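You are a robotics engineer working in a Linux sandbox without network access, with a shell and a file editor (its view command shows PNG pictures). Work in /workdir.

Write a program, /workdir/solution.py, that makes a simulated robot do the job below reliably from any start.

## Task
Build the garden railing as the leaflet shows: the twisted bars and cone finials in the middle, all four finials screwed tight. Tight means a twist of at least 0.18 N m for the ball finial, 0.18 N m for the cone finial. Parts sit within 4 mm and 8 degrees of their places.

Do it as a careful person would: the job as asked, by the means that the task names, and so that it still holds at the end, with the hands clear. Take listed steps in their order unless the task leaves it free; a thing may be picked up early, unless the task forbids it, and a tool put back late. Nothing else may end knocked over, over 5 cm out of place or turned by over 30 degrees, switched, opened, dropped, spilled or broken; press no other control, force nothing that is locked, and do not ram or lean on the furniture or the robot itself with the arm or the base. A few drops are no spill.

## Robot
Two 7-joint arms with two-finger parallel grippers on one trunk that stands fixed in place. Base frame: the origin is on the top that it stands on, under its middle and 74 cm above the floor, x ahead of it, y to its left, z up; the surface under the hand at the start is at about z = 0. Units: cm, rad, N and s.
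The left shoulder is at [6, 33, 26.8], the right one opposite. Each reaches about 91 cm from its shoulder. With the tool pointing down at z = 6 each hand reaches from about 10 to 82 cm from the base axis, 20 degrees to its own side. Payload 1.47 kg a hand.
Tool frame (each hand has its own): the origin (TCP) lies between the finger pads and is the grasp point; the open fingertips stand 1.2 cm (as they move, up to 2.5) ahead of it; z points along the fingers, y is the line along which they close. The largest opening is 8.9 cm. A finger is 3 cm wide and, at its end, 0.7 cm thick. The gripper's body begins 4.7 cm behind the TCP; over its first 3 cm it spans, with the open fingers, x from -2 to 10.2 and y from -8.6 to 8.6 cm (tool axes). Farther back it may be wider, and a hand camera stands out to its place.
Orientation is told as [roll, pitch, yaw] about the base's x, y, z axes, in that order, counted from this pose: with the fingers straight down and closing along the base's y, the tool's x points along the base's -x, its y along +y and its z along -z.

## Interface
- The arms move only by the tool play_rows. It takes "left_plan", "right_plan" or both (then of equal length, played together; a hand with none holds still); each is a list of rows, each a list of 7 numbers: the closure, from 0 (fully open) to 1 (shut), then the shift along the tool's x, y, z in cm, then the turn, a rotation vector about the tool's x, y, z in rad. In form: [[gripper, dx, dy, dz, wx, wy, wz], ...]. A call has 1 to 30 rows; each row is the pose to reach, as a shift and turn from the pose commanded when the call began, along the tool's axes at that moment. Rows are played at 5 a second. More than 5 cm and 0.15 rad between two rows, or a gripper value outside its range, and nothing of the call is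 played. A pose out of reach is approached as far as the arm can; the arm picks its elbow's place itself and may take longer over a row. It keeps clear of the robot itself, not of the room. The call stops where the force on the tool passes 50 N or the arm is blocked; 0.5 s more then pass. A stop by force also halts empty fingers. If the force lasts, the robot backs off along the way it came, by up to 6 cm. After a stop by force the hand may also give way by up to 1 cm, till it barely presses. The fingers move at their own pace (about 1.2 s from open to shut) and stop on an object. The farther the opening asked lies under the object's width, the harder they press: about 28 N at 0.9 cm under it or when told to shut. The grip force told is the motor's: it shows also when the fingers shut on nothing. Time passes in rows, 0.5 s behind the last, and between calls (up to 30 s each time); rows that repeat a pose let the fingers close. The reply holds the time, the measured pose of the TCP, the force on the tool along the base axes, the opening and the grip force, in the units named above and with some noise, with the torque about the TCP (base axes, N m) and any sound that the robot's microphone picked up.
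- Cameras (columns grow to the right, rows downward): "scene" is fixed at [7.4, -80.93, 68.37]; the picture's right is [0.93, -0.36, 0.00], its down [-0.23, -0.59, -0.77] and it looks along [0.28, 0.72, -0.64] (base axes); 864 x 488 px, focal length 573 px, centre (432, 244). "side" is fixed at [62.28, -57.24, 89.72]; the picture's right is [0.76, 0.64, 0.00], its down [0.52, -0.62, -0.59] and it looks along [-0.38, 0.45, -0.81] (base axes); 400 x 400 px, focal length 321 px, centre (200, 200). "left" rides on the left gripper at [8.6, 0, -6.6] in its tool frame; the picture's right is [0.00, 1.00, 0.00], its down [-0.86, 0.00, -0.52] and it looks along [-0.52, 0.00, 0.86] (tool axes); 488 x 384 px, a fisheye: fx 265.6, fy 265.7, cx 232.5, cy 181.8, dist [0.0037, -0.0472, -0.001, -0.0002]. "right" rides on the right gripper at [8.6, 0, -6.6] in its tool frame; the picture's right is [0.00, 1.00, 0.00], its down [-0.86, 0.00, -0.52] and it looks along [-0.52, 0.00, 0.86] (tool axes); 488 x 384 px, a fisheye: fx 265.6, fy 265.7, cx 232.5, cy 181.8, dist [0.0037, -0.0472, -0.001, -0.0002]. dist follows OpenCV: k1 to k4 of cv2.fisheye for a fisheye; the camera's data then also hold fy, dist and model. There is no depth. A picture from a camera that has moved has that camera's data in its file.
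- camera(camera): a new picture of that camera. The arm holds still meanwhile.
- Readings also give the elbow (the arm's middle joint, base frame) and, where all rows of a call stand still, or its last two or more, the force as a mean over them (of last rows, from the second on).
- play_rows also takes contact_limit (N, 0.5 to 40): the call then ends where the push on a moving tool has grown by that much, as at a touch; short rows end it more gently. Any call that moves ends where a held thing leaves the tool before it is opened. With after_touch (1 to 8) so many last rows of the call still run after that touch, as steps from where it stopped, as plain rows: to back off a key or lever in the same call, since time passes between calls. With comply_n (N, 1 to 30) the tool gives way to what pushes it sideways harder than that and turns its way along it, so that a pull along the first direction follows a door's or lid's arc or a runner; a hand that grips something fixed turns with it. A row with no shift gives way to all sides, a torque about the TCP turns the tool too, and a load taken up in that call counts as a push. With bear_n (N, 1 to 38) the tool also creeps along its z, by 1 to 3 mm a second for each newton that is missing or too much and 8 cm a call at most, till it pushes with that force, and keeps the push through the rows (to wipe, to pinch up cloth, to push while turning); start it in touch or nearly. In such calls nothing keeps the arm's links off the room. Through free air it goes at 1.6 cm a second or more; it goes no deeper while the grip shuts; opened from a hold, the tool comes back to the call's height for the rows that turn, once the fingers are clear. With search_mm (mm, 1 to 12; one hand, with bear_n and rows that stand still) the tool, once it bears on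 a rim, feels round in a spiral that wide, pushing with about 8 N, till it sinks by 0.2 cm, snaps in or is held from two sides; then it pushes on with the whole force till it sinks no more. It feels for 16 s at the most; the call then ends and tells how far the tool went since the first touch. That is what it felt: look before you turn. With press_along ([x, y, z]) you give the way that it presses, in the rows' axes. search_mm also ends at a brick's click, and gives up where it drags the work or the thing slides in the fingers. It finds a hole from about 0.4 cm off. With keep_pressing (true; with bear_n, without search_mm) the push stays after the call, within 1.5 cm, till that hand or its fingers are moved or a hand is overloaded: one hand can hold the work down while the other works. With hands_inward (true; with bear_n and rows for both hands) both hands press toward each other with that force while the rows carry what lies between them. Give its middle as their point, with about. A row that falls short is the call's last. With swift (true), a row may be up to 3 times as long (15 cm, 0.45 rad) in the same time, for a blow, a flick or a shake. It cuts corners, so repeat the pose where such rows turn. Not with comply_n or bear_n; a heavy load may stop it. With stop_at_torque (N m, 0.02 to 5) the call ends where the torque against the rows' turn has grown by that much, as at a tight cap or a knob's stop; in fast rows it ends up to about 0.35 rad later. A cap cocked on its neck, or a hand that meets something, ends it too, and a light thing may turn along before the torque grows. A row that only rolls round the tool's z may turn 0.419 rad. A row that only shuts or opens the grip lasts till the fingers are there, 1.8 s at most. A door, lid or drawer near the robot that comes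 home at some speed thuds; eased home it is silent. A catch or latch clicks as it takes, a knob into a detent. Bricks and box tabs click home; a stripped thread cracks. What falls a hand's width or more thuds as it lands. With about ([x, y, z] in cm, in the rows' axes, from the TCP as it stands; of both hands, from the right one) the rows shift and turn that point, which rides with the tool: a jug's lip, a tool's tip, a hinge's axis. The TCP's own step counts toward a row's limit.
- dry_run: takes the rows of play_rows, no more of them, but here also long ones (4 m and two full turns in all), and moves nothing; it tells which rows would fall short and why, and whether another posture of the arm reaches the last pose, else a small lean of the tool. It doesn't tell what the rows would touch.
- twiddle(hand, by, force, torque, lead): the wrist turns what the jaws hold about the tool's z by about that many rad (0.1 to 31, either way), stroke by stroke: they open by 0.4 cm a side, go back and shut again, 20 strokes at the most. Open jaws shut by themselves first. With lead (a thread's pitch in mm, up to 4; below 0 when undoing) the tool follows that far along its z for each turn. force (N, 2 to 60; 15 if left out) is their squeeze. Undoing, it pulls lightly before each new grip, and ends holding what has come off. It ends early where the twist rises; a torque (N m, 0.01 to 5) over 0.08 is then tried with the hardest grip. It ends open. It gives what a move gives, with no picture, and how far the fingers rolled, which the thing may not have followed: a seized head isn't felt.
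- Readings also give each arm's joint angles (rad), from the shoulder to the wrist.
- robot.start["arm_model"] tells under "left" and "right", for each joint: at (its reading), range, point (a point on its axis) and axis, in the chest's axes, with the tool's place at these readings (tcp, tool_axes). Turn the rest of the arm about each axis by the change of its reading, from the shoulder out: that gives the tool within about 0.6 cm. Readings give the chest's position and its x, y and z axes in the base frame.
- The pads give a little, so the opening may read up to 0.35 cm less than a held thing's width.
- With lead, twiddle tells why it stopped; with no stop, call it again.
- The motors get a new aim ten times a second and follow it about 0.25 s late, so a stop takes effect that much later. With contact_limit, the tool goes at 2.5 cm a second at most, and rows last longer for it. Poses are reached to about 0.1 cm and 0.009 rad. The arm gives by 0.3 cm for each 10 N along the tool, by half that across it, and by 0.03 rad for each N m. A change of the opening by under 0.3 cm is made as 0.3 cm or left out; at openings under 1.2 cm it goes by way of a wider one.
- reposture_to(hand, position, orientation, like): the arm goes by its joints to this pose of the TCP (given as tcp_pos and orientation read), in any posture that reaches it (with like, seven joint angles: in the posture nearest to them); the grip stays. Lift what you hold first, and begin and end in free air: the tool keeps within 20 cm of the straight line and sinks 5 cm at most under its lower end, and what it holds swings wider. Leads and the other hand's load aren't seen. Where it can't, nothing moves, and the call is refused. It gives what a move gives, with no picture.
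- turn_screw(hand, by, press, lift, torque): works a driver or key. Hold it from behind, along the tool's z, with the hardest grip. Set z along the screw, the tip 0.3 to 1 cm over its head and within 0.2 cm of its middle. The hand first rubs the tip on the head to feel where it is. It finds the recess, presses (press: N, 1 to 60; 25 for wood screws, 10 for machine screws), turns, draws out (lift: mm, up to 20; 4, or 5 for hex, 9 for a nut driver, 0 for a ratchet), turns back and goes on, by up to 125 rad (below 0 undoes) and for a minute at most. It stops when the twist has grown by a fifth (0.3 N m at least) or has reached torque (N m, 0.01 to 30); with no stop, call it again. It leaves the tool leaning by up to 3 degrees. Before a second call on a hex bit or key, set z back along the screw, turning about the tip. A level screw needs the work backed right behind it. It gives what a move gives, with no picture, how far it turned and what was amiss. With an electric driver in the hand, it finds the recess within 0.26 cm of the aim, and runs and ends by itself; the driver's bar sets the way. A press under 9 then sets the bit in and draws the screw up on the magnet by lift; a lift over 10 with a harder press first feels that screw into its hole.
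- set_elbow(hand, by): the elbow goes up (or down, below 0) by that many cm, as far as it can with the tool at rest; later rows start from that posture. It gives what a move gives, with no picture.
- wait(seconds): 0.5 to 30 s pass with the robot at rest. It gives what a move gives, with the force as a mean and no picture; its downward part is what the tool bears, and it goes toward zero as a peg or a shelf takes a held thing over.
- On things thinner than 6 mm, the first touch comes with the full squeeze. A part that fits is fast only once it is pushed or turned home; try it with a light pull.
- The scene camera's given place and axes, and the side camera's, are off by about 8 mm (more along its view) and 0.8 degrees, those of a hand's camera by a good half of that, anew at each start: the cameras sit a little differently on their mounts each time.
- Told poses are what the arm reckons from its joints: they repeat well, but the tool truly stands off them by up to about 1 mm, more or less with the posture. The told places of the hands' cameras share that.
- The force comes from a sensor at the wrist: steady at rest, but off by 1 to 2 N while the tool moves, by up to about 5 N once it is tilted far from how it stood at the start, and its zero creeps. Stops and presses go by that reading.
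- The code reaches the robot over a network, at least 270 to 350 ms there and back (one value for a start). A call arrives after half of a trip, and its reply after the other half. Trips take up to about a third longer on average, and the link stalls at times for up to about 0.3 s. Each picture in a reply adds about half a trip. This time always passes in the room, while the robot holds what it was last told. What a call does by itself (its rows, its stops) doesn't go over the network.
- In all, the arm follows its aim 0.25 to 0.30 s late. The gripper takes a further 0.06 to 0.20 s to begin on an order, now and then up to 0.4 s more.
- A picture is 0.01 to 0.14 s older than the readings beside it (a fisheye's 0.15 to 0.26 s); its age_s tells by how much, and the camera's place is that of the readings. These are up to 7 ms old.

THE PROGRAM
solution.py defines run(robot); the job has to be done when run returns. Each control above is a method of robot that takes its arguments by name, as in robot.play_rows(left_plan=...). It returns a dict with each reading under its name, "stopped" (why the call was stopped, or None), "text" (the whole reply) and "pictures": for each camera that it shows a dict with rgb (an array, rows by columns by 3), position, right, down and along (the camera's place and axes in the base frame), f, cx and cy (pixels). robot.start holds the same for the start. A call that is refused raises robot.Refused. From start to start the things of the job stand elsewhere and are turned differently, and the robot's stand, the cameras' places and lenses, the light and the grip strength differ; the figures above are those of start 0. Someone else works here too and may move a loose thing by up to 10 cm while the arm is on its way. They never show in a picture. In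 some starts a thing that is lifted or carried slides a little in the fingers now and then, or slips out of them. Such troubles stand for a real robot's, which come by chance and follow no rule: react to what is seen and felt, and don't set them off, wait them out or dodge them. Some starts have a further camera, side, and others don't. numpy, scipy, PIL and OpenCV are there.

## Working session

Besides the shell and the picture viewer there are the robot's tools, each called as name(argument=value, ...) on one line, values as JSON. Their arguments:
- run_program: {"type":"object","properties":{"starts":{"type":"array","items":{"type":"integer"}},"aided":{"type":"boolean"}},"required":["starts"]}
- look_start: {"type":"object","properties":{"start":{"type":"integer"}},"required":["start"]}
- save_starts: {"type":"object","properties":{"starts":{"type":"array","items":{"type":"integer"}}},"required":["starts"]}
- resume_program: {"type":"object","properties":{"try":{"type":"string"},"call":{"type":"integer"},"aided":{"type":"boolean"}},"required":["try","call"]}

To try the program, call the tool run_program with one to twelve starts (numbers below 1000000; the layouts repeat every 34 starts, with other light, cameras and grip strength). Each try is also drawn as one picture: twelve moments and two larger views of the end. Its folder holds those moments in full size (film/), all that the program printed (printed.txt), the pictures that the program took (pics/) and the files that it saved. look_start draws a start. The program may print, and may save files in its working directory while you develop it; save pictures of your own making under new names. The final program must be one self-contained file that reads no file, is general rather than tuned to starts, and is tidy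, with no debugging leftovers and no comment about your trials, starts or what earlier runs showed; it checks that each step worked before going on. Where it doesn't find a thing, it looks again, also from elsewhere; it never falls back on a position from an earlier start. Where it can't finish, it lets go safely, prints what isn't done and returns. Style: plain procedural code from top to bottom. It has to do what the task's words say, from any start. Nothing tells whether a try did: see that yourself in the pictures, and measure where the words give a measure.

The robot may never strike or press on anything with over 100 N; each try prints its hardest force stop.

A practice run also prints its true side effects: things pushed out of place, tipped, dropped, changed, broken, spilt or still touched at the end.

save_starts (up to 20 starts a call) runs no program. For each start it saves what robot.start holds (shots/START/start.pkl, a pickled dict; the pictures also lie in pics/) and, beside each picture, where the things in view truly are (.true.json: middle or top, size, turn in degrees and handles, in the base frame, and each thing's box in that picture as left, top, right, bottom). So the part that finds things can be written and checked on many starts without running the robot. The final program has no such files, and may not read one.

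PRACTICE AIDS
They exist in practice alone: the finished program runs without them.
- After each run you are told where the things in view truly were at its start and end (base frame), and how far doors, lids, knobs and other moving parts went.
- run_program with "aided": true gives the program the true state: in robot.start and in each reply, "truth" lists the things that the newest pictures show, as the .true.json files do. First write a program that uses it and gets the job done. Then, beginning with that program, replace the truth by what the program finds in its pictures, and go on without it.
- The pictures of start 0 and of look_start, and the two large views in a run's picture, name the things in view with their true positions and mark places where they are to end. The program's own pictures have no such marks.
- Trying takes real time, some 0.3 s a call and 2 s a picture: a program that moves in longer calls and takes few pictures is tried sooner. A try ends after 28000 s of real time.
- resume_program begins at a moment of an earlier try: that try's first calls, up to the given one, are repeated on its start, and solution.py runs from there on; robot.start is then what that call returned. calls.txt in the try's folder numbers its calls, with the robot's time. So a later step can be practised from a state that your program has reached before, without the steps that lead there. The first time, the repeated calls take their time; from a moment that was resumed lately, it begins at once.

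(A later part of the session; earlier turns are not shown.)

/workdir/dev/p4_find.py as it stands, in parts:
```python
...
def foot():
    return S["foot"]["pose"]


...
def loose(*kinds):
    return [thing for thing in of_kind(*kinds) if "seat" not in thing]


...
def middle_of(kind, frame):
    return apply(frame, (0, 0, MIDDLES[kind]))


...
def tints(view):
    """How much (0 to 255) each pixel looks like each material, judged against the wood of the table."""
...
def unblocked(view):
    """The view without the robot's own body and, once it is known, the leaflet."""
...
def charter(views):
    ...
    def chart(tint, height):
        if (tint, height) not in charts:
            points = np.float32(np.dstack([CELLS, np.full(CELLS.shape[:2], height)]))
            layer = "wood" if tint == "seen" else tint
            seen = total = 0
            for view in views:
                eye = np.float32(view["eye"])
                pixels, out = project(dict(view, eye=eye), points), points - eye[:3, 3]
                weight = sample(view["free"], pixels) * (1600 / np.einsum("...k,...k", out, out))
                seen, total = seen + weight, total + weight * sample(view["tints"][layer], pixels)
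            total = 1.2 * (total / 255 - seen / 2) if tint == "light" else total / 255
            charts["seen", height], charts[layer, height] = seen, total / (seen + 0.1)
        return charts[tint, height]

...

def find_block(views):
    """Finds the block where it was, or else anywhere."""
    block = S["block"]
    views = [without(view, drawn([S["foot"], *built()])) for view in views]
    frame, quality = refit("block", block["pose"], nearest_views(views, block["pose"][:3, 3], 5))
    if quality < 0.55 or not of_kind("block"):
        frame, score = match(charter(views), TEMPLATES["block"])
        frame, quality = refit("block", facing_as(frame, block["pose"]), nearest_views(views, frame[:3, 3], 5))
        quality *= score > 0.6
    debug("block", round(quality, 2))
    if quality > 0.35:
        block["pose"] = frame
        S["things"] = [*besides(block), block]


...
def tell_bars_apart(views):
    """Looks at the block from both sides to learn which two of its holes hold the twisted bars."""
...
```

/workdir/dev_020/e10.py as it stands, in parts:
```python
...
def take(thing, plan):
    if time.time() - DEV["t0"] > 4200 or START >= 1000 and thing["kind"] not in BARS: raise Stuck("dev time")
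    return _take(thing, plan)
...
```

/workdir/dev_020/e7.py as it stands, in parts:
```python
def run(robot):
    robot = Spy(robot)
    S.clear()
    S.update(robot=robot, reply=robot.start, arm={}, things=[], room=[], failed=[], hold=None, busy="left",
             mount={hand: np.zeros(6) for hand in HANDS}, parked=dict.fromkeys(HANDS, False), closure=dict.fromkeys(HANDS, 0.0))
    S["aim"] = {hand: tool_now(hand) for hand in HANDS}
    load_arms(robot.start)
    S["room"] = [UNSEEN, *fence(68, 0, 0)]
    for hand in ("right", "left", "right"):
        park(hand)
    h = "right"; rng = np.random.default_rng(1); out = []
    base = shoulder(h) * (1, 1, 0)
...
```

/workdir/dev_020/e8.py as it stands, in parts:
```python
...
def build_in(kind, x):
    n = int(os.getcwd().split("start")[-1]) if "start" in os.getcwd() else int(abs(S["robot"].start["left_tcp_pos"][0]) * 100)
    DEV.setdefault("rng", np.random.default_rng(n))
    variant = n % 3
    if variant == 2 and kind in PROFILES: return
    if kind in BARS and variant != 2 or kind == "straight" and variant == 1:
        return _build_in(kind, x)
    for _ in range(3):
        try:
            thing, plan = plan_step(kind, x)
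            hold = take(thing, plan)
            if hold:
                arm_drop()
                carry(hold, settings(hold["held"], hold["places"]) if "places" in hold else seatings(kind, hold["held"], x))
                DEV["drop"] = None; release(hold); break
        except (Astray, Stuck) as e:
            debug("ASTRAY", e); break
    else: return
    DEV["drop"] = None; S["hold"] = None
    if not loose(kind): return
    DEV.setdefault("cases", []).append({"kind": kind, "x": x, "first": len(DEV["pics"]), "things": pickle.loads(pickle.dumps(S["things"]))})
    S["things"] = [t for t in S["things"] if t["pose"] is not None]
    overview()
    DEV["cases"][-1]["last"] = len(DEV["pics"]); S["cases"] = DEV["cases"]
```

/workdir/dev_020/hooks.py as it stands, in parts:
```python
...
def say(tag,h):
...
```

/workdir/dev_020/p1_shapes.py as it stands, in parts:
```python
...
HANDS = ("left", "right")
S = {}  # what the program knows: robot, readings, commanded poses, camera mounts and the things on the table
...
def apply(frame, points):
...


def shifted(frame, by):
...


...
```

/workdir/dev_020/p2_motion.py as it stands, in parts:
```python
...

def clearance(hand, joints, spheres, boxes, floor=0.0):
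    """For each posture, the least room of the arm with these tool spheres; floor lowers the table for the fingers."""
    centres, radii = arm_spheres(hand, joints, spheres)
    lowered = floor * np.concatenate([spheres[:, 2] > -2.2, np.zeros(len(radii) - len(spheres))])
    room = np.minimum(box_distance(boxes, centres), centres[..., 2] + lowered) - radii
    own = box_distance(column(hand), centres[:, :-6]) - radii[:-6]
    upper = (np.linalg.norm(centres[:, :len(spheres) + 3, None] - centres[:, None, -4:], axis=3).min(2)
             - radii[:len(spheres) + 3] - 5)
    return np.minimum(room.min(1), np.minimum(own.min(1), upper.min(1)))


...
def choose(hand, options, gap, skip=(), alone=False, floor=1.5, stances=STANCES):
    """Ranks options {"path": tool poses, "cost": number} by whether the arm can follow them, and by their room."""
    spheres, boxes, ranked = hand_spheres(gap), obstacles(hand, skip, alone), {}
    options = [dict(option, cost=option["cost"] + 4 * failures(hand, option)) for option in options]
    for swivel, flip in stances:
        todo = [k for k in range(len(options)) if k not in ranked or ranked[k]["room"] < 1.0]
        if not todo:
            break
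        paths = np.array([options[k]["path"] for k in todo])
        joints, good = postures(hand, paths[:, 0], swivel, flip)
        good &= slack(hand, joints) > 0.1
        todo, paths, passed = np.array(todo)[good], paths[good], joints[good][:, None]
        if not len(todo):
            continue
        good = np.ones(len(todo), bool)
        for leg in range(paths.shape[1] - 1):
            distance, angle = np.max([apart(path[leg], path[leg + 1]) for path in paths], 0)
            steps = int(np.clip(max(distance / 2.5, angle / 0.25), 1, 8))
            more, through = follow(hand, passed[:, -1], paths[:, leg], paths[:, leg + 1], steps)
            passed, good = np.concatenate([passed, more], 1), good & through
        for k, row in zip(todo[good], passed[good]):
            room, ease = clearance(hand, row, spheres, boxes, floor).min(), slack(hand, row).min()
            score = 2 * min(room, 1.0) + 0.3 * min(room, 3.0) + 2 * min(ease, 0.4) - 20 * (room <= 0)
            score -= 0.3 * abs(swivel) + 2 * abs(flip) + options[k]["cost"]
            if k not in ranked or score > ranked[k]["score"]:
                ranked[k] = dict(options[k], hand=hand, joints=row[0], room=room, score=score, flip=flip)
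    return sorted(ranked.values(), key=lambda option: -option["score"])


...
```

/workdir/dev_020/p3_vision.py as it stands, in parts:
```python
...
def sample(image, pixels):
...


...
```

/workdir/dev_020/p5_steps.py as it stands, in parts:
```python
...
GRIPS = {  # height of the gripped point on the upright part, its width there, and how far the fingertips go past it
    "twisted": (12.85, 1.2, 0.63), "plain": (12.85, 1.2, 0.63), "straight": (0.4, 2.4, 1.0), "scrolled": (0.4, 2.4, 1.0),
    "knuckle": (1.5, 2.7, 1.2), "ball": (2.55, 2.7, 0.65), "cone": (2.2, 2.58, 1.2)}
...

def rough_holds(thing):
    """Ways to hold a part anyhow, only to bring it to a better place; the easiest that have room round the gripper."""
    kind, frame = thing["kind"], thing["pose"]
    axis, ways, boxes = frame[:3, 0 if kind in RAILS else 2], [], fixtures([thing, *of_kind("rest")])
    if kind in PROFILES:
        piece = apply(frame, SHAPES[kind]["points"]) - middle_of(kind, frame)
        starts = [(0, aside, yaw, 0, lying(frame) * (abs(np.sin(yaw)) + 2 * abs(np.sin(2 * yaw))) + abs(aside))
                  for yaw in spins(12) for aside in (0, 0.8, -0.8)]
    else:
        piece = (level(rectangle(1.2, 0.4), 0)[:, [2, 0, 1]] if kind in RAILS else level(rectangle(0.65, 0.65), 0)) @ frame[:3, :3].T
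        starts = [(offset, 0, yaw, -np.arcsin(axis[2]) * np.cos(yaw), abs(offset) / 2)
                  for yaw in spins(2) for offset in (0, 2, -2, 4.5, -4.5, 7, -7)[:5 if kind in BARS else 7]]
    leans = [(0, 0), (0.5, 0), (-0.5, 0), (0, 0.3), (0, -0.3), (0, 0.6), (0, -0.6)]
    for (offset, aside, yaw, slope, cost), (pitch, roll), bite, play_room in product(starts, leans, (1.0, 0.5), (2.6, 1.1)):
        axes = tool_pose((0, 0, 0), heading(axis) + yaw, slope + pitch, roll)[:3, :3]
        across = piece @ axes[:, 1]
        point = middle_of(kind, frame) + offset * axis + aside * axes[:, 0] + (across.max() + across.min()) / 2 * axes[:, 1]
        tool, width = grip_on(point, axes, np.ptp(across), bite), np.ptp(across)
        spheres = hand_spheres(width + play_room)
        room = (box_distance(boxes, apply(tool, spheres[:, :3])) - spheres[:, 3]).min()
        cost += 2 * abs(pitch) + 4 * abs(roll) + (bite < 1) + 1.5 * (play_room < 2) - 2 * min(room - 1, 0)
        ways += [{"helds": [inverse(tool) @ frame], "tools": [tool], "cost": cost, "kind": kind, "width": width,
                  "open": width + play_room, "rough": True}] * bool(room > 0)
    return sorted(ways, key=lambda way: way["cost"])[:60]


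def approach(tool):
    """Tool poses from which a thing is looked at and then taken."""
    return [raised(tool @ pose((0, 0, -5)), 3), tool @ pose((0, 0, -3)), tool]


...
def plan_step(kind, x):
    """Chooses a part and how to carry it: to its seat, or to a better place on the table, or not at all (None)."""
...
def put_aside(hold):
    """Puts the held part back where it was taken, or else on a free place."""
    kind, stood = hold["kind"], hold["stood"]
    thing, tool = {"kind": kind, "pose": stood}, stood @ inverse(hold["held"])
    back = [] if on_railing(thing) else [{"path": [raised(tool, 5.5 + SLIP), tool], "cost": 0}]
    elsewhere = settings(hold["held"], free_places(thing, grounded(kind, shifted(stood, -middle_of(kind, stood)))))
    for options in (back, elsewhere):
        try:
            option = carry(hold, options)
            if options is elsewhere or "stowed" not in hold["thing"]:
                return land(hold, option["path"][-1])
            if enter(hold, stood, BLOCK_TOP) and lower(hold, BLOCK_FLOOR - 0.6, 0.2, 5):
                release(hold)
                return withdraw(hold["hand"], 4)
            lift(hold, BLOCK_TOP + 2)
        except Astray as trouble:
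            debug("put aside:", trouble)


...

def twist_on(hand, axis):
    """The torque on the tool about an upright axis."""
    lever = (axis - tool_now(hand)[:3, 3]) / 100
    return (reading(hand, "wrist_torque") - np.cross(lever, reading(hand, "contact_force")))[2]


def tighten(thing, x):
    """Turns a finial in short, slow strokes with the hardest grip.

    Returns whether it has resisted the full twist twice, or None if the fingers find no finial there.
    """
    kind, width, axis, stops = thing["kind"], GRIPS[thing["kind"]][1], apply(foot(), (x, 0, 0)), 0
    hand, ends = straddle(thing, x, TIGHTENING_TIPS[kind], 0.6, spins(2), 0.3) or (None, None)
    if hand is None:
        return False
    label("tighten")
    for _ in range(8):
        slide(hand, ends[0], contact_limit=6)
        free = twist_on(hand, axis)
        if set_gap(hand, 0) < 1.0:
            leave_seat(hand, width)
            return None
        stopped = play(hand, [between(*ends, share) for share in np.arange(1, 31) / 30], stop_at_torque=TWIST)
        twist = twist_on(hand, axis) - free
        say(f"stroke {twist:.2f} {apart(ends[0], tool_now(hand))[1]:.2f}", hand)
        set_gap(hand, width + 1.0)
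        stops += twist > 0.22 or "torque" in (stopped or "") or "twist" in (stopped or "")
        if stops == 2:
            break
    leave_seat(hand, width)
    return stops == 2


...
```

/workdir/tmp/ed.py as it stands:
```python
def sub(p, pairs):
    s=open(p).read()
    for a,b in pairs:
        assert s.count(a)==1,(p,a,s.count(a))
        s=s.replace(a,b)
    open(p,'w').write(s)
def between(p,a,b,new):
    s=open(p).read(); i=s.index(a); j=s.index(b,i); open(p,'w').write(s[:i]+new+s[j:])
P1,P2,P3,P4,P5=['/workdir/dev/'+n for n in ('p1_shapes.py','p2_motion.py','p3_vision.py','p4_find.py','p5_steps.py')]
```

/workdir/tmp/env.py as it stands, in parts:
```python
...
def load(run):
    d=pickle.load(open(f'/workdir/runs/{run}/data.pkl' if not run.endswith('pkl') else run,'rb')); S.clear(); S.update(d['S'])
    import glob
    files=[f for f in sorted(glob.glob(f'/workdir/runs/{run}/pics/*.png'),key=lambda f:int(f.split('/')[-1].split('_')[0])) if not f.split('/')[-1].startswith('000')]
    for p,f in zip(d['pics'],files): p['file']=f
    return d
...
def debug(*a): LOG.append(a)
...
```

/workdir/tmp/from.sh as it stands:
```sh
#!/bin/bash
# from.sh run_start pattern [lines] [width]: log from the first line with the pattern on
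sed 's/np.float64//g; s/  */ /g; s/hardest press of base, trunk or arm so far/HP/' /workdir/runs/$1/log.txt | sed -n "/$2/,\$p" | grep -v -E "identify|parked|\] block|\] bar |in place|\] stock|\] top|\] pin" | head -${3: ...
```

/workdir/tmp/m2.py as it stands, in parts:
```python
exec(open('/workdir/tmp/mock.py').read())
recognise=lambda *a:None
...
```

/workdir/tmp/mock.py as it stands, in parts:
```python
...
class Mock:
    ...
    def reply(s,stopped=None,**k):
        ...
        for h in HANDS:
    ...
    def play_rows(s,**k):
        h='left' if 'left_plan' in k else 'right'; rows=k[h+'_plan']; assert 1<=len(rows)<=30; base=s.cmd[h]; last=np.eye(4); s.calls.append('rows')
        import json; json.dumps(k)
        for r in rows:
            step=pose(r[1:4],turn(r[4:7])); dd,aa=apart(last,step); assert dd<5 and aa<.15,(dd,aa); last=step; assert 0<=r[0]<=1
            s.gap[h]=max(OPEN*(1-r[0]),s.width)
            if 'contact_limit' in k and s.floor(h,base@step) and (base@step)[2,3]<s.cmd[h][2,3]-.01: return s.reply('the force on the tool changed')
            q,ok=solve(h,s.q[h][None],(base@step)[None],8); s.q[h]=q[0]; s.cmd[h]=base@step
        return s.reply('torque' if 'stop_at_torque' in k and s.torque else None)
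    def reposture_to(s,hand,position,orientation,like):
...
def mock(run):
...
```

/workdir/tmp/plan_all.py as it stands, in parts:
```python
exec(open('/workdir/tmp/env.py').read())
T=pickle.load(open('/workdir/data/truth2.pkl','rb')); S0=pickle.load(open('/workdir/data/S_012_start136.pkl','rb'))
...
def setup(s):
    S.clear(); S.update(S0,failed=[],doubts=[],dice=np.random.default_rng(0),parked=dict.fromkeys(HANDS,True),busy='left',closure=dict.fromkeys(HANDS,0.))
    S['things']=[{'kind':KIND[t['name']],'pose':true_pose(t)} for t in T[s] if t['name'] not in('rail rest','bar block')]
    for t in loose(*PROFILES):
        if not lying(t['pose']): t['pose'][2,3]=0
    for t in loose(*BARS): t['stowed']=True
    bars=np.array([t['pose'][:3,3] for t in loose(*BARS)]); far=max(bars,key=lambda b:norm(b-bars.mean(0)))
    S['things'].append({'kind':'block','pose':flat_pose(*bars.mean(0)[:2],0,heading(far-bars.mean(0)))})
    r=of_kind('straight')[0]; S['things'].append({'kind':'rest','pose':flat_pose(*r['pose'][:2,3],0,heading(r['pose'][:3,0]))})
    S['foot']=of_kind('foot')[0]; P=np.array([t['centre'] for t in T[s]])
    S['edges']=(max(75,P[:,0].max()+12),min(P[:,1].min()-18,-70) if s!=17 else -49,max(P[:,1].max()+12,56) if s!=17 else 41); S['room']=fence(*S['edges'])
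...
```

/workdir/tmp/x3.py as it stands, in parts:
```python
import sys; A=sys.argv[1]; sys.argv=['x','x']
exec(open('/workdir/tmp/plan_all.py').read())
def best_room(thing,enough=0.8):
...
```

```bash
cd /workdir; cat > tmp/x2.py <<'E'
exec(open('/workdir/tmp/env.py').read())
d=load('020_start269'); S.update(failed=[],parked=dict.fromkeys(HANDS,True))
import inspect as I
s=open('/workdir/dev/p5_steps.py').read(); s=s[s.index('def rough_holds'):s.index('def approach')]
s=s.replace('[:60]','').replace('(0.5, 0), (-0.5, 0),','(0.5, 0), (-0.5, 0), (0.9,0),(-0.9,0),(0.5,.35),(0.5,-.35),(-0.5,.35),(-0.5,-.35),').replace('"rough": True','"rough": True,"p":(round(yaw,1),aside,pitch,roll,bite,play_room)').replace('(1.0, 0.5), (2.6, 1.1)','(1.0,), (1.1,)').replace('(0, 0.8, -0.8)','(0,)')
exec(s)
b=loose('ball')[0]; p0=b['pose'].copy()
for dx,dy in ((0,0),(0,2),(-3,0),(4,5),(6,10),(-6,-3),(-4,-14)):
  b['pose']=shifted(p0,np.array([dx,dy,0])); H=rough_holds(b); print('at',middle_of('ball',b['pose']).round(1),len(H))
  for hand in HANDS:
        t0=time.time()
        grips=[{'path':approach(t),'cost':0,'i':i} for i,h in enumerate(H) for t in h['tools']]
        r=sorted(choose(hand,grips,4.0,skip=[b],alone=True),key=lambda o:-o['room'])
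        print('  ',hand,len(r),round(time.time()-t0,1),[(H[o['i']]['p'][:4],round(float(H[o['i']]['cost']),1),round(float(o['room']),1),o['flip']) for o in r[:4]])
E
python3 tmp/x2.py | sed 's/np.float64//g'
```

```text
at [10.8 23.9  1.3] 134
   left 104 0.5 [(((5.2), 0, 0, 0.6), 6.5, 0.5, -2.7), (((5.8), 0, -0.5, 0), 5.1, 0.2, 0), (((5.8), 0, -0.5, 0.35), 6.1, 0.1, 0), (((4.7), 0, 0, 0.6), 4.9, -0.1, 0)]
   right 106 1.1 [(((3.7), 0, 0.5, 0.35), 6.1, -2.0, -2.7), (((0.5), 0, -0.5, -0.35), 6.1, -2.0, -2.7), (((5.2), 0, 0, 0.6), 6.5, -2.0, 0), (((5.8), 0, -0.5, 0), 5.1, -2.1, -2.7)]
at [10.8 25.9  1.3] 142
   left 94 0.5 [(((5.8), 0, -0.5, 0.35), 6.1, -1.3, 0), (((5.2), 0, -0.5, 0.35), 6.5, -1.4, 0), (((3.1), 0, 0, 0.6), 3.9, -1.6, 0), (((0.0), 0, 0, -0.6), 3.9, -1.6, 0)]
   right 108 1.1 [(((5.8), 0, -0.5, 0.35), 6.1, -2.8, 0), (((5.2), 0, 0, 0.6), 6.5, -3.0, 0), (((2.1), 0, 0, -0.6), 6.5, -3.1, 0), (((4.2), 0, 0, 0.6), 8.3, -3.2, 1.9)]
at [ 7.8 23.9  1.3] 138
   left 93 0.5 [(((5.2), 0, -0.5, -0.35), 6.5, -0.6, 0), (((5.2), 0, -0.5, 0.35), 8.1, -0.7, 0), (((1.6), 0, 0, -0.6), 4.9, -0.8, 0), (((4.7), 0, 0, 0.6), 4.9, -0.8, 0)]
   right 114 1.1 [(((5.2), 0, -0.5, 0.35), 8.1, -1.9, -2.7), (((5.8), 0, -0.5, 0.35), 6.1, -3.0, 0), (((0.0), 0, -0.5, 0), 2.5, -3.1, 0), (((4.7), 0, -0.5, -0.35), 4.9, -3.2, 0)]
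at [14.8 28.9  1.3] 150
   left 115 0.6 [(((3.1), 0, 0.9, 0), 3.3, 0.3, -2.7), (((0.0), 0, -0.5, 0), 2.5, 0.2, 0), (((0.0), 0, -0.5, -0.35), 3.9, 0.2, 0), (((0.0), 0, -0.5, 0.35), 3.9, -0.2, 0)]
   right 102 1.0 [(((5.8), 0, -0.5, 0.35), 6.1, -1.8, 0), (((0.5), 0, -0.5, -0.35), 6.1, -2.0, 0), (((1.6), 0, 0, -0.6), 4.9, -2.0, 0), (((4.7), 0, 0, 0.6), 4.9, -2.0, 0)]
at [16.8 33.9  1.3] 154
   left 123 0.7 [(((3.7), 0, 0.9, 0), 5.5, 1.3, 2.7), (((0.5), 0, -0.5, 0), 4.7, 1.3, 0), (((0.5), 0, -0.5, -0.35), 6.1, 1.2, 0), (((0.5), 0, -0.5, 0.35), 6.1, 0.9, 0)]
   right 88 0.9 [(((0.5), 0, -0.5, -0.35), 6.1, -1.1, 0), (((1.6), 0, 0, -0.6), 4.9, -1.1, 0), (((4.7), 0, 0, 0.6), 4.9, -1.1, 0), (((2.6), 0, 0.5, -0.35), 6.1, -1.3, 0)]
at [ 4.8 20.9  1.3] 124
   left 90 0.5 [(((2.6), 0, 0, 0.6), 6.1, 1.2, 0), (((5.8), 0, 0, -0.6), 6.1, 1.2, 0), (((4.7), 0, -0.5, -0.35), 4.9, 1.1, 0), (((5.2), 0, 0, -0.6), 6.5, 1.0, 0)]
   right 108 1.1 [(((4.7), 0, -0.5, 0), 3.5, -2.6, 0), (((0.0), 0, 0, -0.3), 2.7, -2.6, 0), (((3.1), 0, 0, 0.3), 2.7, -2.6, 0), (((5.8), 0, -0.5, 0.35), 6.1, -2.9, 0)]
at [6.8 9.9 1.3] 17
   left 15 0.1 [(((0.5), 0, 0.5, 0.35), 7.3, 0.5, 1.9), (((3.7), 0, -0.5, -0.35), 7.3, 0.5, 1.9), (((1.6), 0, 0, 0.6), 5.3, 0.3, 0), (((1.0), 0, 0, 0.6), 7.1, 0.3, -2.7)]
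   right 17 0.2 [(((3.1), 0, 0, -0.3), 4.3, -3.1, 0), (((0.0), 0, 0, 0.3), 4.4, -3.1, 0), (((0.5), 0, 0.5, 0.35), 7.3, -4.2, 0), (((3.7), 0, -0.5, -0.35), 7.3, -4.2, 0)]
```

```bash
cd /workdir; cat > tmp/x1.py <<'E'
exec(open('/workdir/tmp/ed.py').read())
sub(P2,[('''def clearance(hand, joints, spheres, boxes, floor=0.0):
    """For each posture, the least room of the arm with these tool spheres; floor lowers the table for the fingers."""''',
'''def clearance(hand, joints, spheres, boxes, floor=0.0, leeway=0.0):
    """For each posture, the least room of the arm with these tool spheres.

    floor lowers the table for the fingers; leeway lets the arm come nearer to itself, where the robot keeps it clear anyway.
    """'''),
('np.minimum(own.min(1), upper.min(1)))','np.minimum(own.min(1), upper.min(1)) + leeway)'),
('clearance(hand, row, spheres, boxes, floor).min()','clearance(hand, row, spheres, boxes, floor, S["leeway"]).min()')])
sub(P4,[('sample(view["tints"][layer], pixels)','sample(tints(view)[layer], pixels)'),
('''    find_block(views)
    views = tell_bars_apart(views)''','''    find_block([unblocked(view) for view in views])
    views = tell_bars_apart(views)''')])
sub(P5,[('''    leans = [(0, 0), (0.5, 0), (-0.5, 0), (0, 0.3), (0, -0.3), (0, 0.6), (0, -0.6)]
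''','''    leans = [(0, 0), (0.5, 0), (-0.5, 0), (0, 0.3), (0, -0.3), (0, 0.6), (0, -0.6), (0.9, 0), *product((0.5, -0.5), (0.35, -0.35))]
'''),
('cost += 2 * abs(pitch) + 4 * abs(roll) + (bite < 1)','cost += 2 * abs(pitch) + 4 * abs(roll) + 2 * (pitch > 0.6) + (bite < 1)'),
('''    return sorted(ways, key=lambda way: way["cost"])[:60]''','''    return sorted(ways, key=lambda way: way["cost"])[:250 if S["leeway"] else 60]'''),
('''            thing, plan = plan_step(kind, x)
''','''            for S["leeway"] in (0.0, 1.0):
                thing, plan = plan_step(kind, x)
                if plan:
                    break
'''),
('''            hold = take(thing, plan)
''','''            hold, S["leeway"] = take(thing, plan), 0.0
'''),
('hold=None, busy="left",','hold=None, leeway=0.0, busy="left",'),
('''        except Astray as trouble:
            print(f"{trouble}; looking again")
            debug("ASTRAY", trouble)''','''        except (Astray, S["robot"].Refused) as trouble:
            print(f"{trouble}; looking again")
            debug("ASTRAY", trouble)'''),
('''        free = twist_on(hand, axis)
''',''),
('''        twist = twist_on(hand, axis) - free
        say(f"stroke {twist:.2f} {apart''','''        say(f"stroke {apart'''),
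('''stops += twist > 0.22 or "torque" in (stopped or "") or "twist" in (stopped or "")''','''stops += "torque grew" in (stopped or "")'''),
('''    kind, width, axis, stops = thing["kind"], GRIPS[thing["kind"]][1], apply(foot(), (x, 0, 0)), 0''','''    kind, width, stops = thing["kind"], GRIPS[thing["kind"]][1], 0''')])
between(P5,'def twist_on(','def tighten(','')
for f in ('env.py',):
    s=open('/workdir/tmp/'+f).read()
    if 'leeway' not in s: open('/workdir/tmp/'+f,'w').write(s.replace("S.update(d['S'])","S.update(d['S'],leeway=0.0)"))
s=open('/workdir/tmp/plan_all.py').read(); open('/workdir/tmp/plan_all.py','w').write(s.replace("failed=[],doubts=[],","failed=[],doubts=[],leeway=0.0,"))
s=open('/workdir/tmp/mock.py').read(); open('/workdir/tmp/mock.py','w').write(s.replace("s.reply('torque' if","s.reply('torque grew' if"))
E
python3 tmp/x1.py; cat > tmp/x2.py <<'E'
exec(open('/workdir/tmp/env.py').read())
d=load('020_start269'); S.update(failed=[],parked=dict.fromkeys(HANDS,True))
for S['leeway'] in (0,1.0):
    t0=time.time(); th,p=plan_step('ball',12.)
    print(p and (p['hand'],p['score'],p['cost'],p['takes'][0]['room'],p['takes'][0]['flip'],p['takes'][0]['path'][-1].round(2),p['takes'][0]['joints'].round(2)),time.time()-t0)
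E
python3 tmp/x2.py; grep -n "block\|calibrate" runs/020_start262/log.txt | cut -c1-200; tmp/from.sh 020_start260 "PLAN twisted" 62 190
```

```text
None 15.348932266235352
('left', np.float64(1.089012345790863), np.float64(1.0), np.float64(0.2662760162353516), 0, array([[ 0.82, -0.36, -0.45, 11.25],
       [-0.31, -0.93,  0.17, 23.71],
       [-0.48,  0.  , -0.88,  3.03],
       [ 0.  ,  0.  ,  0.  ,  1.  ]]), array([-0.38, -1.23,  1.1 ,  2.89,  0.79,  1.79, -0.51])) 10.833768844604492
4:[41 p8] calibrate 8 [ 0.142  0.489  0.021  0.01   0.01  -0.001  0.07   0.129 -0.12   0.007 -0.     0.     0.073  0.539  0.357  0.001 -0.003  0.   ] 0.94
5:[41 p8] block 0.73
38:[121 p20] calibrate 20 [-0.102 -0.032  0.003  0.079  0.07   0.057 -0.028 -0.429  0.235 -0.007  0.001 -0.005 -0.182 -0.102 -0.017 -0.002  0.004 -0.001] 0.85
[172 p27] PLAN twisted -4.0 right 6.6 0 [37.795 25.259 0.8 ] 0.0
[193 p28] refit twisted [-0.184 0.147 -0. ] 0.0 0.69 0.58 []
[197 p28] TRUE twisted bar [37.6, 25.3, 10.3] [0.8, 19.8] -79.0 0
[202 p28] grip [37.58, 25.38, 15.51] [0.004, 0.002, -1.382] F [-0.1, -0.4, 0.2] gap 1.19
[220 p30] held twisted 5 0.94 [ 0. 0.02 0. 0. -0.01 0. ]
[220 p30] railing [0.089 0.039] 0.98
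[230 p30] over [ 0.087 -0.05 ]
[232 p30] MOVE [25.36, -21.49, 19.51] [0.0, 0.009, -0.089] F [0.1, -0.3, -1.8] gap 1.19
[232 p30] gauge 0.2 [ 0.1 -0.3 -1.8]
[242 p32] held twisted 5 0.89 [ 0. 0. 0. 0. -0.01 0. ]
[242 p32] railing [ 0.006 -0.016] 0.99
[252 p32] over [ 0.046 -0.006]
[256 p32] TRUE twisted bar [25.4, -22.3, 13.4] [3.8, 22.9] -5.0 1
[256 p32] in -0.80 [25.31, -22.29, 18.71] [-0.003, 0.019, -0.082] F [-0.1, -0.2, -1.7] gap 1.19
[260 p32] MOVE [25.28, -22.29, 16.11] [-0.003, 0.019, -0.082] F [0.2, -0.3, -1.9] gap 1.19
[260 p32] down 0.00 [25.28, -22.29, 16.11] [-0.003, 0.019, -0.082] F [0.2, -0.3, -1.9] gap 1.19
[265 p33] railing [-0.028 -0.008] 0.86
[265 p33] check twisted [((-0.19), 0.7), ((0.59), 0.29), ((1.39), 0.33), ((1.8), 0.35), ((2.73), 0.27), ((3.41), 0.19)]
[265 p33] TRUE twisted bar [25.2, -22.3, 10.7] [1.2, 20.2] -5.0 0
[265 p33] PLAN twisted 4.0 right 6.6 0 [39.42 15.375 0.8 ] 0.0
[274 p34] refit twisted [0.065 0.129 0. ] 0.01 0.87 0.69 []
[277 p34] TRUE twisted bar [39.5, 15.4, 10.3] [0.8, 19.8] -79.0 0
[282 p34] grip [39.49, 15.63, 15.51] [-0.003, -0.007, -1.384] F [0.1, -0.1, 0.1] gap 1.19
[300 p36] held twisted 4 0.87 [-0.06 0.02 -2.93 0. 0. 0. ]
[300 p36] railing [-0.023 0.027] 0.89
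[306 p36] over [0.05 0.058]
[309 p36] MOVE [26.0, -15.18, 22.34] [-0.002, 0.004, -0.086] F [-0.1, -0.3, -1.7] gap 0.81
[309 p36] gauge 0.1 [-0.1 -0.3 -1.7]
[320 p38] held twisted 5 0.89 [ 0.01 -0.02 0. -0. -0. 0. ]
[320 p38] railing [-0.002 -0.025] 0.89
[330 p38] over [-0.082 -0.008]
[332 p38] MOVE [25.83, -14.38, 22.32] [0.005, -0.003, -0.087] F [0.1, -0.2, -1.6] gap 0.81
[332 p38] TRUE twisted bar [25.2, -22.3, 10.7] [1.2, 20.2] -5.0 0
[332 p38] in -0.02 [25.83, -14.38, 22.32] [0.005, -0.003, -0.087] F [0.1, -0.2, -1.6] gap 0.81
[334 p38] hop [0.05 0. ]
[338 p38] over [0.019 0.02 ]
[341 p38] MOVE [25.91, -14.38, 22.19] [0.005, -0.004, -0.087] F [0.0, -0.1, -1.6] gap 0.81
[343 p38] MOVE [25.93, -14.37, 22.19] [0.005, -0.006, -0.087] F [0.1, -0.2, -1.6] gap 0.81
[343 p38] TRUE twisted bar [25.2, -22.3, 10.7] [1.2, 20.2] -5.0 0
[343 p38] in -0.15 [25.93, -14.37, 22.19] [0.005, -0.006, -0.087] F [0.1, -0.2, -1.6] gap 0.81
[344 p38] hop [-0.025 0.075]
[349 p38] over [0.049 0.023]
[351 p38] MOVE [26.02, -14.25, 22.33] [0.003, 0.005, -0.087] F [-0.2, -0.3, -1.6] gap 0.81
[351 p38] TRUE twisted bar [25.2, -22.3, 10.7] [1.2, 20.2] -5.0 0
[351 p38] in -0.01 [26.02, -14.25, 22.33] [0.003, 0.005, -0.087] F [-0.2, -0.3, -1.6] gap 0.81
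[352 p38] hop [ 0. -0.075]
[357 p38] over [-0.033 -0.093]
[360 p38] MOVE [26.0, -14.45, 22.18] [0.003, 0.003, -0.087] F [0.1, -0.1, -1.4] gap 0.81
[362 p38] MOVE [25.99, -14.4, 22.18] [0.003, 0.005, -0.087] F [0.1, -0.3, -1.7] gap 0.81
[362 p38] TRUE twisted bar [25.2, -22.3, 10.7] [1.2, 20.2] -5.0 0
[362 p38] in -0.16 [25.99, -14.4, 22.18] [0.003, 0.005, -0.087] F [0.1, -0.3, -1.7] gap 0.81
[363 p38] hop [ 0.05 -0.125]
[368 p38] over [-0.022 0.018]
[371 p38] MOVE [25.92, -14.44, 22.2] [0.005, -0.004, -0.078] F [0.1, -0.1, -1.5] gap 0.81
[373 p38] MOVE [25.93, -14.41, 22.2] [0.005, -0.004, -0.078] F [-0.1, -0.3, -1.4] gap 0.81
[373 p38] TRUE twisted bar [25.2, -22.3, 10.7] [1.2, 20.2] -5.0 0
[373 p38] in -0.14 [25.93, -14.41, 22.2] [0.005, -0.004, -0.078] F [-0.1, -0.3, -1.4] gap 0.81
[374 p38] hop [0.1 0.1]
[379 p38] over [-0.037 -0.01 ]
[381 p38] MOVE [26.13, -14.09, 22.35] [-0.005, 0.003, -0.087] F [0.1, -0.3, -1.5] gap 0.81
[381 p38] TRUE twisted bar [25.2, -22.3, 10.7] [1.2, 20.2] -5.0 0
[381 p38] in 0.01 [26.13, -14.09, 22.35] [-0.005, 0.003, -0.087] F [0.1, -0.3, -1.5] gap 0.81
```

```bash
cd /workdir && cat dev/build.sh && wc -l dev/*.py && cat dev/hooks.py
```

```text
#!/bin/bash
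cd /workdir/dev; cat p1_shapes.py p2_motion.py p3_vision.py hooks.py p4_find.py p5_steps.py "$@" > ../solution.py
    26 dev/base0.py
    45 dev/base1.py
    43 dev/e1.py
    30 dev/e10.py
    49 dev/e2.py
    41 dev/e3.py
    19 dev/e4.py
    49 dev/e5.py
    40 dev/e6.py
    40 dev/e7.py
    50 dev/e8.py
    44 dev/e9.py
    36 dev/exp_common.py
    41 dev/hooks.py
   228 dev/p1_shapes.py
   415 dev/p2_motion.py
   205 dev/p3_vision.py
   747 dev/p4_find.py
   899 dev/p5_steps.py
   106 dev/vis0.py
  3153 total


# DEV-BEGIN
import pickle, time
DEV = {"log": [], "pics": [], "t0": time.time(), "label": ""}
np.set_printoptions(precision=3, suppress=True, linewidth=200)
def debug(*a):
    with open("log.txt", "a") as f: print(f"[{S['reply']['clock']:.0f} p{len(DEV['pics'])}]", *a, file=f)
class Spy:
    def __init__(s, r): s.r = r; s.Refused = r.Refused; s.start = r.start
    def __getattr__(s, n):
        def f(**k):
            try: rep = getattr(s.r, n)(**k)
            except s.Refused as e:
                DEV["log"].append({"call": n, "args": k, "refused": str(e)}); raise
            DEV["log"].append({a: b for a, b in rep.items() if a != "pictures"} | {"call": n, "args": k})
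            if "truth" in rep: DEV["truth"] = rep["truth"]
            if n == "camera" and len(DEV["pics"]) % 20 == 19: dev_save(False)
            return rep
        return f
_look = look
def look(hand):
    v = _look(hand)
    DEV["pics"].append({k: x for k, x in v.items() if k not in ("image", "free", "rgb", "tints")} | {"joints": {h: joints_now(h) for h in HANDS}, "mount": S["mount"][hand].copy(), "label": DEV["label"], "call": len(DEV["log"]), "truth": DEV.get("truth")})
    return v
def debug_move(hand, r, short):
    if short or (r["stopped"] and "force on the tool changed" not in r["stopped"]) or "sound" in r["text"] or "heard" in r["text"]: say("MOVE", hand)
def say(tag,h):
    r=S['reply']; debug(tag,r[h+'_tcp_pos'],r[h+'_orientation'],'F',r[h+'_contact_force'],'gap',r[h+'_finger_gap'],*[l[:150] for l in r['text'].split('\n') if not l.startswith(('clock','left_','right_','chest')) and 'force on the tool changed' not in l and 'allow a turn' not in l])
def tr(name, near):
    T=[t for t in DEV.get('truth') or [] if name in t['name']]
    if T:
        t=min(T,key=lambda t:norm(np.array(t['centre'])-near)); debug('   TRUE',t['name'],t['centre'],t['foot_top_z'],t['yaw'],t['tilt'])
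def dev_count():
    DEV["n"] = DEV.get("n", 0) + 1
    if DEV["n"] > 14: raise Stuck("dev limit")
def label(t): DEV["label"] = t
def dev_save(end=True):
    pickle.dump({"log": DEV["log"], "pics": DEV["pics"], "start": {k: v for k, v in S["robot"].start.items() if k != "pictures"}, "S": {k: v for k, v in S.items() if k not in ("robot", "views")}}, open("data.pkl", "wb"))
    if end: print("real time", round(time.time() - DEV["t0"]), "cpu", round(time.process_time()), "MB", __import__("resource").getrusage(0).ru_maxrss // 1024)
# DEV-END
```

```bash
cd /workdir && cat dev/p1_shapes.py
```

```text
"""Builds the garden railing of the leaflet with two arms and their hand cameras.

Order of work: twisted bars, plain bars, straight rail, knuckles, scrolled rail, cone finials, ball finials.
Every part is located by fitting its outline to pictures, measured again in the fingers, and checked in its place.
Lengths are in cm, angles in rad. A pose is a 4 x 4 matrix in the base frame.
"""
from itertools import permutations, product

import cv2
import numpy as np
from scipy.ndimage import map_coordinates
from scipy.spatial.transform import Rotation

HANDS = ("left", "right")
S = {}  # what the program knows: robot, readings, commanded poses, camera mounts and the things on the table


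class Stuck(Exception):
    """A step cannot be done."""


class Astray(Exception):
    """A thing is not where it was thought to be, or a move did not go as planned."""


# ---------------------------------------------------------------- poses

UP = np.array([0.0, 0.0, 1.0])
DOWNWARD = np.diag([-1.0, 1.0, -1.0])


def turn(vector):
    return cv2.Rodrigues(np.asarray(vector, float))[0]


def turn_vector(matrix):
    return Rotation.from_matrix(matrix).as_rotvec()


def pose(place=(0, 0, 0), axes=None):
    result = np.eye(4)
    result[:3, 3] = place
    if axes is not None:
        result[:3, :3] = axes
    return result


def flat_pose(x, y, z, yaw):
    return pose((x, y, z), turn((0, 0, yaw)))


def tool_pose(place, yaw, pitch=0.0, roll=0.0):
    return pose(place, turn((0, 0, yaw)) @ turn((0, pitch, 0)) @ turn((roll, 0, 0)) @ DOWNWARD)


def inverse(frame):
    return np.linalg.inv(frame)


def apply(frame, points):
    return np.asarray(points, float) @ frame[:3, :3].T + frame[:3, 3]


def shifted(frame, by):
    return pose(frame[:3, 3] + by, frame[:3, :3])


def raised(frame, by):
    return shifted(frame, UP * by)


def nudged(frame, six):
    """The frame, shifted along and turned about its own axes."""
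    return frame @ pose(six[:3], turn(six[3:6]))


def between(first, second, share):
    step = turn_vector(first[:3, :3].T @ second[:3, :3])
    return pose(first[:3, 3] * (1 - share) + second[:3, 3] * share, first[:3, :3] @ turn(step * share))


def apart(first, second):
    """Distance and angle between two poses."""
    return norm(first[:3, 3] - second[:3, 3]), norm(turn_vector(first[:3, :3].T @ second[:3, :3]))


def norm(vector):
    return float(np.linalg.norm(vector))


def wrap(angle, period=2 * np.pi):
    return (angle + period / 2) % period - period / 2


def spins(count):
    return np.arange(count) * 2 * np.pi / count


def heading(vector):
    return float(np.arctan2(vector[1], vector[0]))


def lean(frame):
    return float(np.arccos(np.clip(frame[2, 2], -1, 1)))


# ---------------------------------------------------------------- shapes of the parts

SOCKET_X = (-12.0, -4.0, 4.0, 12.0)
SOCKET_TOP, SOCKET_FLOOR = 4.6, 1.2
BAR_BODY, BAR_LENGTH, PIN_RADIUS = 13.5, 19.0, 0.4
RAIL_THICK, KNUCKLE_HIGH = 0.8, 3.0
BLOCK_X, BLOCK_TOP, BLOCK_FLOOR = (-7.5, -2.5, 2.5, 7.5), 4.0, 0.8
LEAFLET_SIDE = [(-9.5, 0.1), (9.1, 26.5), (9.3, 26.3)]
SCROLL = [(13.9, 0), (14.7, 0.2), (15.3, 0.75), (15.6, 1.6), (15.45, 2.4), (14.95, 2.95), (14.3, 3.17), (13.7, 2.95),
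          (13.3, 2.45), (13.2, 2)]
# Edge colours weigh the rise of R, G and B from a part to the wood round it, any change, and a change to a warmer hue.
IRON, COPPER, BRASS = (1, 0.3, -0.3, 0, 0), (-0.7, 1.2, 0.8, 0, 0), (0, -0.25, 1.6, 0, 0)
GLOSS, STEEL, MIRROR, HOLE = (0.2, 0.06, -0.06, 0, 0.48), (0, 0, 0, 1, 0), (0, 0, 0, 0, 0), (0.6, 0.7, 0.7, 0, 0)
BARS, RAILS, FINIALS = ("twisted", "plain"), ("straight", "scrolled"), ("cone", "ball")
PROFILES = {  # (radius, height) from the foot up
    "knuckle": [(0.91, 0), (1.12, 0.5), (1.28, 1), (1.35, 1.5), (1.28, 2), (1.12, 2.5), (0.91, 3)],
    "ball": [(1.15, 0), (1.15, 0.3), (0.72, 0.92), (0.7, 1.2), (0.88, 1.5), (1.13, 1.8), (1.31, 2.2), (1.35, 2.55),
             (1.28, 3), (1.11, 3.3), (0.86, 3.6), (0.52, 3.8), (0.1, 3.9)],
    "cone": [(1.15, 0), (1.15, 0.3), (0.72, 0.9), (0.71, 1.2), (0.92, 1.5), (1.18, 1.8), (1.29, 2.1), (1.27, 2.4),
             (1.08, 3), (0.9, 3.5), (0.13, 5.5)],
}


def rectangle(half_x, half_y, x=0.0, y=0.0):
    return [(x - half_x, y - half_y), (x + half_x, y - half_y), (x + half_x, y + half_y), (x - half_x, y + half_y)]


def circle(radius, count=24, x=0.0, y=0.0):
    return [(x + radius * np.cos(a), y + radius * np.sin(a)) for a in np.arange(count) * 2 * np.pi / count]


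def level(polygon, z):
    return np.array([[x, y, z] for x, y in polygon], float)


def prism(polygon, low, high):
    return np.vstack([level(polygon, low), level(polygon, high)])


def lathed(profile):
    return [np.vstack([level(circle(a[0]), a[1]), level(circle(b[0]), b[1])]) for a, b in zip(profile, profile[1:])]


def shape(solids, holes=(), colours=None, rim_colour=HOLE):
    """Convex solids with their edge colours, and holes as (rim, lower rim or None)."""
    pieces = [*solids, *[rim for hole in holes for rim in hole if rim is not None]]
    ends = np.cumsum([0] + [len(piece) for piece in pieces])
    index = iter(np.arange(a, b) for a, b in zip(ends, ends[1:]))
    colours = list(colours or [IRON] * len(solids)) + [rim_colour] * (len(pieces) - len(solids))
    return {"points": np.vstack(pieces), "solids": [next(index) for _ in solids],
            "holes": [[None if rim is None else next(index) for rim in hole] for hole in holes],
            "colours": np.repeat(np.float32(colours), np.diff(ends), axis=0)}


def joined(parts):
    """One shape from (shape, pose) pairs, without their holes."""
    return shape([apply(frame, model["points"][index]) for model, frame in parts for index in model["solids"]], (),
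                 [model["colours"][index[0]] for model, _ in parts for index in model["solids"]])


def make_shapes():
    feet = [prism([(x - 1.48, -5), (x, -6.77), (x + 1.48, -5), (x + 1.48, 5), (x, 6.77), (x - 1.48, 5)], 0, 0.9)
            for x in (-14.04, 14.04)]
    sockets = [prism(rectangle(1.3, 1.3, x), 2.6, SOCKET_TOP) for x in SOCKET_X]
    rail_holes = [(level(circle(0.48, 16, x), RAIL_THICK), level(circle(0.48, 16, x), 0)) for x in SOCKET_X]
    scrolls = [prism(SCROLL, -1.2, 1.2)[:, [0, 2, 1]] * (side, 1, 1) for side in (1, -1)]
    square = rectangle(0.6, 0.6)
    rings = [level(rectangle(0.53, 0.53), 4.2 + k / 2) @ turn((0, 0, k * np.pi / 8)).T for k in range(17)]
    twist = [prism(square, 0, 4.2), prism(square, 12.2, BAR_BODY), *[np.vstack(pair) for pair in zip(rings, rings[1:])]]
    pin = [prism(circle(PIN_RADIUS, 16), BAR_BODY, BAR_LENGTH - 1), prism(circle(PIN_RADIUS, 20), BAR_LENGTH - 1, BAR_LENGTH)]
    shapes = {
        "foot": shape([prism(rectangle(16, 1.6), 0.9, 2.6), *feet, *sockets],
                      [(level(rectangle(0.68, 0.68, x), SOCKET_TOP), None) for x in SOCKET_X]),
        "plain": shape([prism(square, 0, BAR_BODY), *pin], (), [IRON, MIRROR, STEEL]),
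        "twisted": shape([*twist, *pin], (), [IRON] * len(twist) + [MIRROR, STEEL]),
        "straight": shape([prism(rectangle(13.8, 1.2), 0, RAIL_THICK)], rail_holes, [GLOSS]),
        "scrolled": shape([prism(rectangle(13.9, 1.2), 0, RAIL_THICK), *scrolls], rail_holes, [GLOSS] * 3),
        "bar end": shape([prism(rectangle(0.57, 0.57), *span) for span in ((0, 3), (3, BAR_BODY))], (), [IRON, MIRROR]),
        "pin": shape(pin, [(level(circle(PIN_RADIUS, 20), BAR_LENGTH), None)], [MIRROR, STEEL], STEEL),
        "block": shape([prism(rectangle(10.5, 3.75), 0, BLOCK_TOP)], (), [STEEL]),
        "leaflet": shape([np.array([(x, y, z) for x in (-21, 21) for y, z in LEAFLET_SIDE])], (), [STEEL]),
    }
    for kind, profile in PROFILES.items():
        holes = [(level(circle(0.46), KNUCKLE_HIGH), None), (level(circle(0.46), 0)[::-1], None)] * (kind == "knuckle")
        shapes[kind] = shape(lathed(profile), holes, [COPPER if kind == "knuckle" else BRASS] * (len(profile) - 1))
        shapes[kind]["swell"] = 1.0
    return shapes


SHAPES = make_shapes()
COUNTS = {"twisted": 2, "plain": 2, "straight": 1, "scrolled": 1, "knuckle": 4, "cone": 2, "ball": 2}
MIDDLES = {"foot": 0, "block": 0, "leaflet": 0, "twisted": 8, "plain": 8, "straight": 0.4, "scrolled": 0.4, "knuckle": 1.5, "ball": 2, "cone": 2.1}
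BOXES = {  # what the hands keep clear of: (middle, half sizes, rounding, and any roll) in the thing's own frame
    "foot": [((0, 0, 1.3), (16, 1.6, 1.3), 0), *[((x, 0, 0.45), (1.5, 6.6, 0.45), 0) for x in (-14, 14)],
             *[((x, 0, 3.6), (1.3, 1.3, 1), 0) for x in SOCKET_X]],
    **{kind: [((0, 0, 6.7), (0.1, 0.1, 6.1), 0.65), ((0, 0, 16), (0, 0, 2.65), 0.45)] for kind in BARS},
    "straight": [((0, 0, 0.4), (13.8, 1.2, 0.4), 0)],
    "scrolled": [((0, 0, 0.4), (14, 1.2, 0.4), 0), *[((x, 0, 1.6), (1.2, 1.2, 1.6), 0) for x in (-14.4, 14.4)]],
    "knuckle": [((0, 0, 1.5), (0, 0, 0.4), 1.35)],
    "ball": [((0, 0, 1.7), (0, 0, 0.9), 1.35)],
    "cone": [((0, 0, 1.6), (0, 0, 0.8), 1.3), ((0, 0, 4), (0, 0, 0.9), 0.7)],
    "block": [((0, 0, 2), (10.5, 3.75, 2), 0)],
    "rest": [((0, 0, 0.6), (8.6, 8.2, 0.6), 0)],
    "leaflet": [((0, 1.4, 12.2), (21.4, 16.2, 2), 0.15, 0.958), ((0, 5, 8), (21, 4.5, 8), 0.7)],
}


def tip_ahead(gap):
    """How far the fingertips stand ahead of the TCP at this opening."""
    return 5.5 * np.sqrt(1 - (gap / 11 - 0.16) ** 2) - 3.0


def finger_solids(gap):
    tip, inner = tip_ahead(gap), gap / 2
    finger = [prism(rectangle(1.5, 0.35, 0, inner + 0.35), tip - 1.6, tip),
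              prism(rectangle(1.5, 0.7, 0, inner + 0.7), tip - 4.5, tip - 1.6),
              np.vstack([level(rectangle(1.5, 1.0, 0, inner + 1.3), tip - 4.3),
                         level(rectangle(1.5, 2.0, 0, inner + 2.2), tip - 7.3)])]
    return [piece * (1, side, 1) for piece in finger for side in (1, -1)]


PALM = np.vstack([level(rectangle(2, 4.2), -4.7), level(rectangle(2.3, 5.2), -8), level(rectangle(3.7, 4.5), -13)])
```

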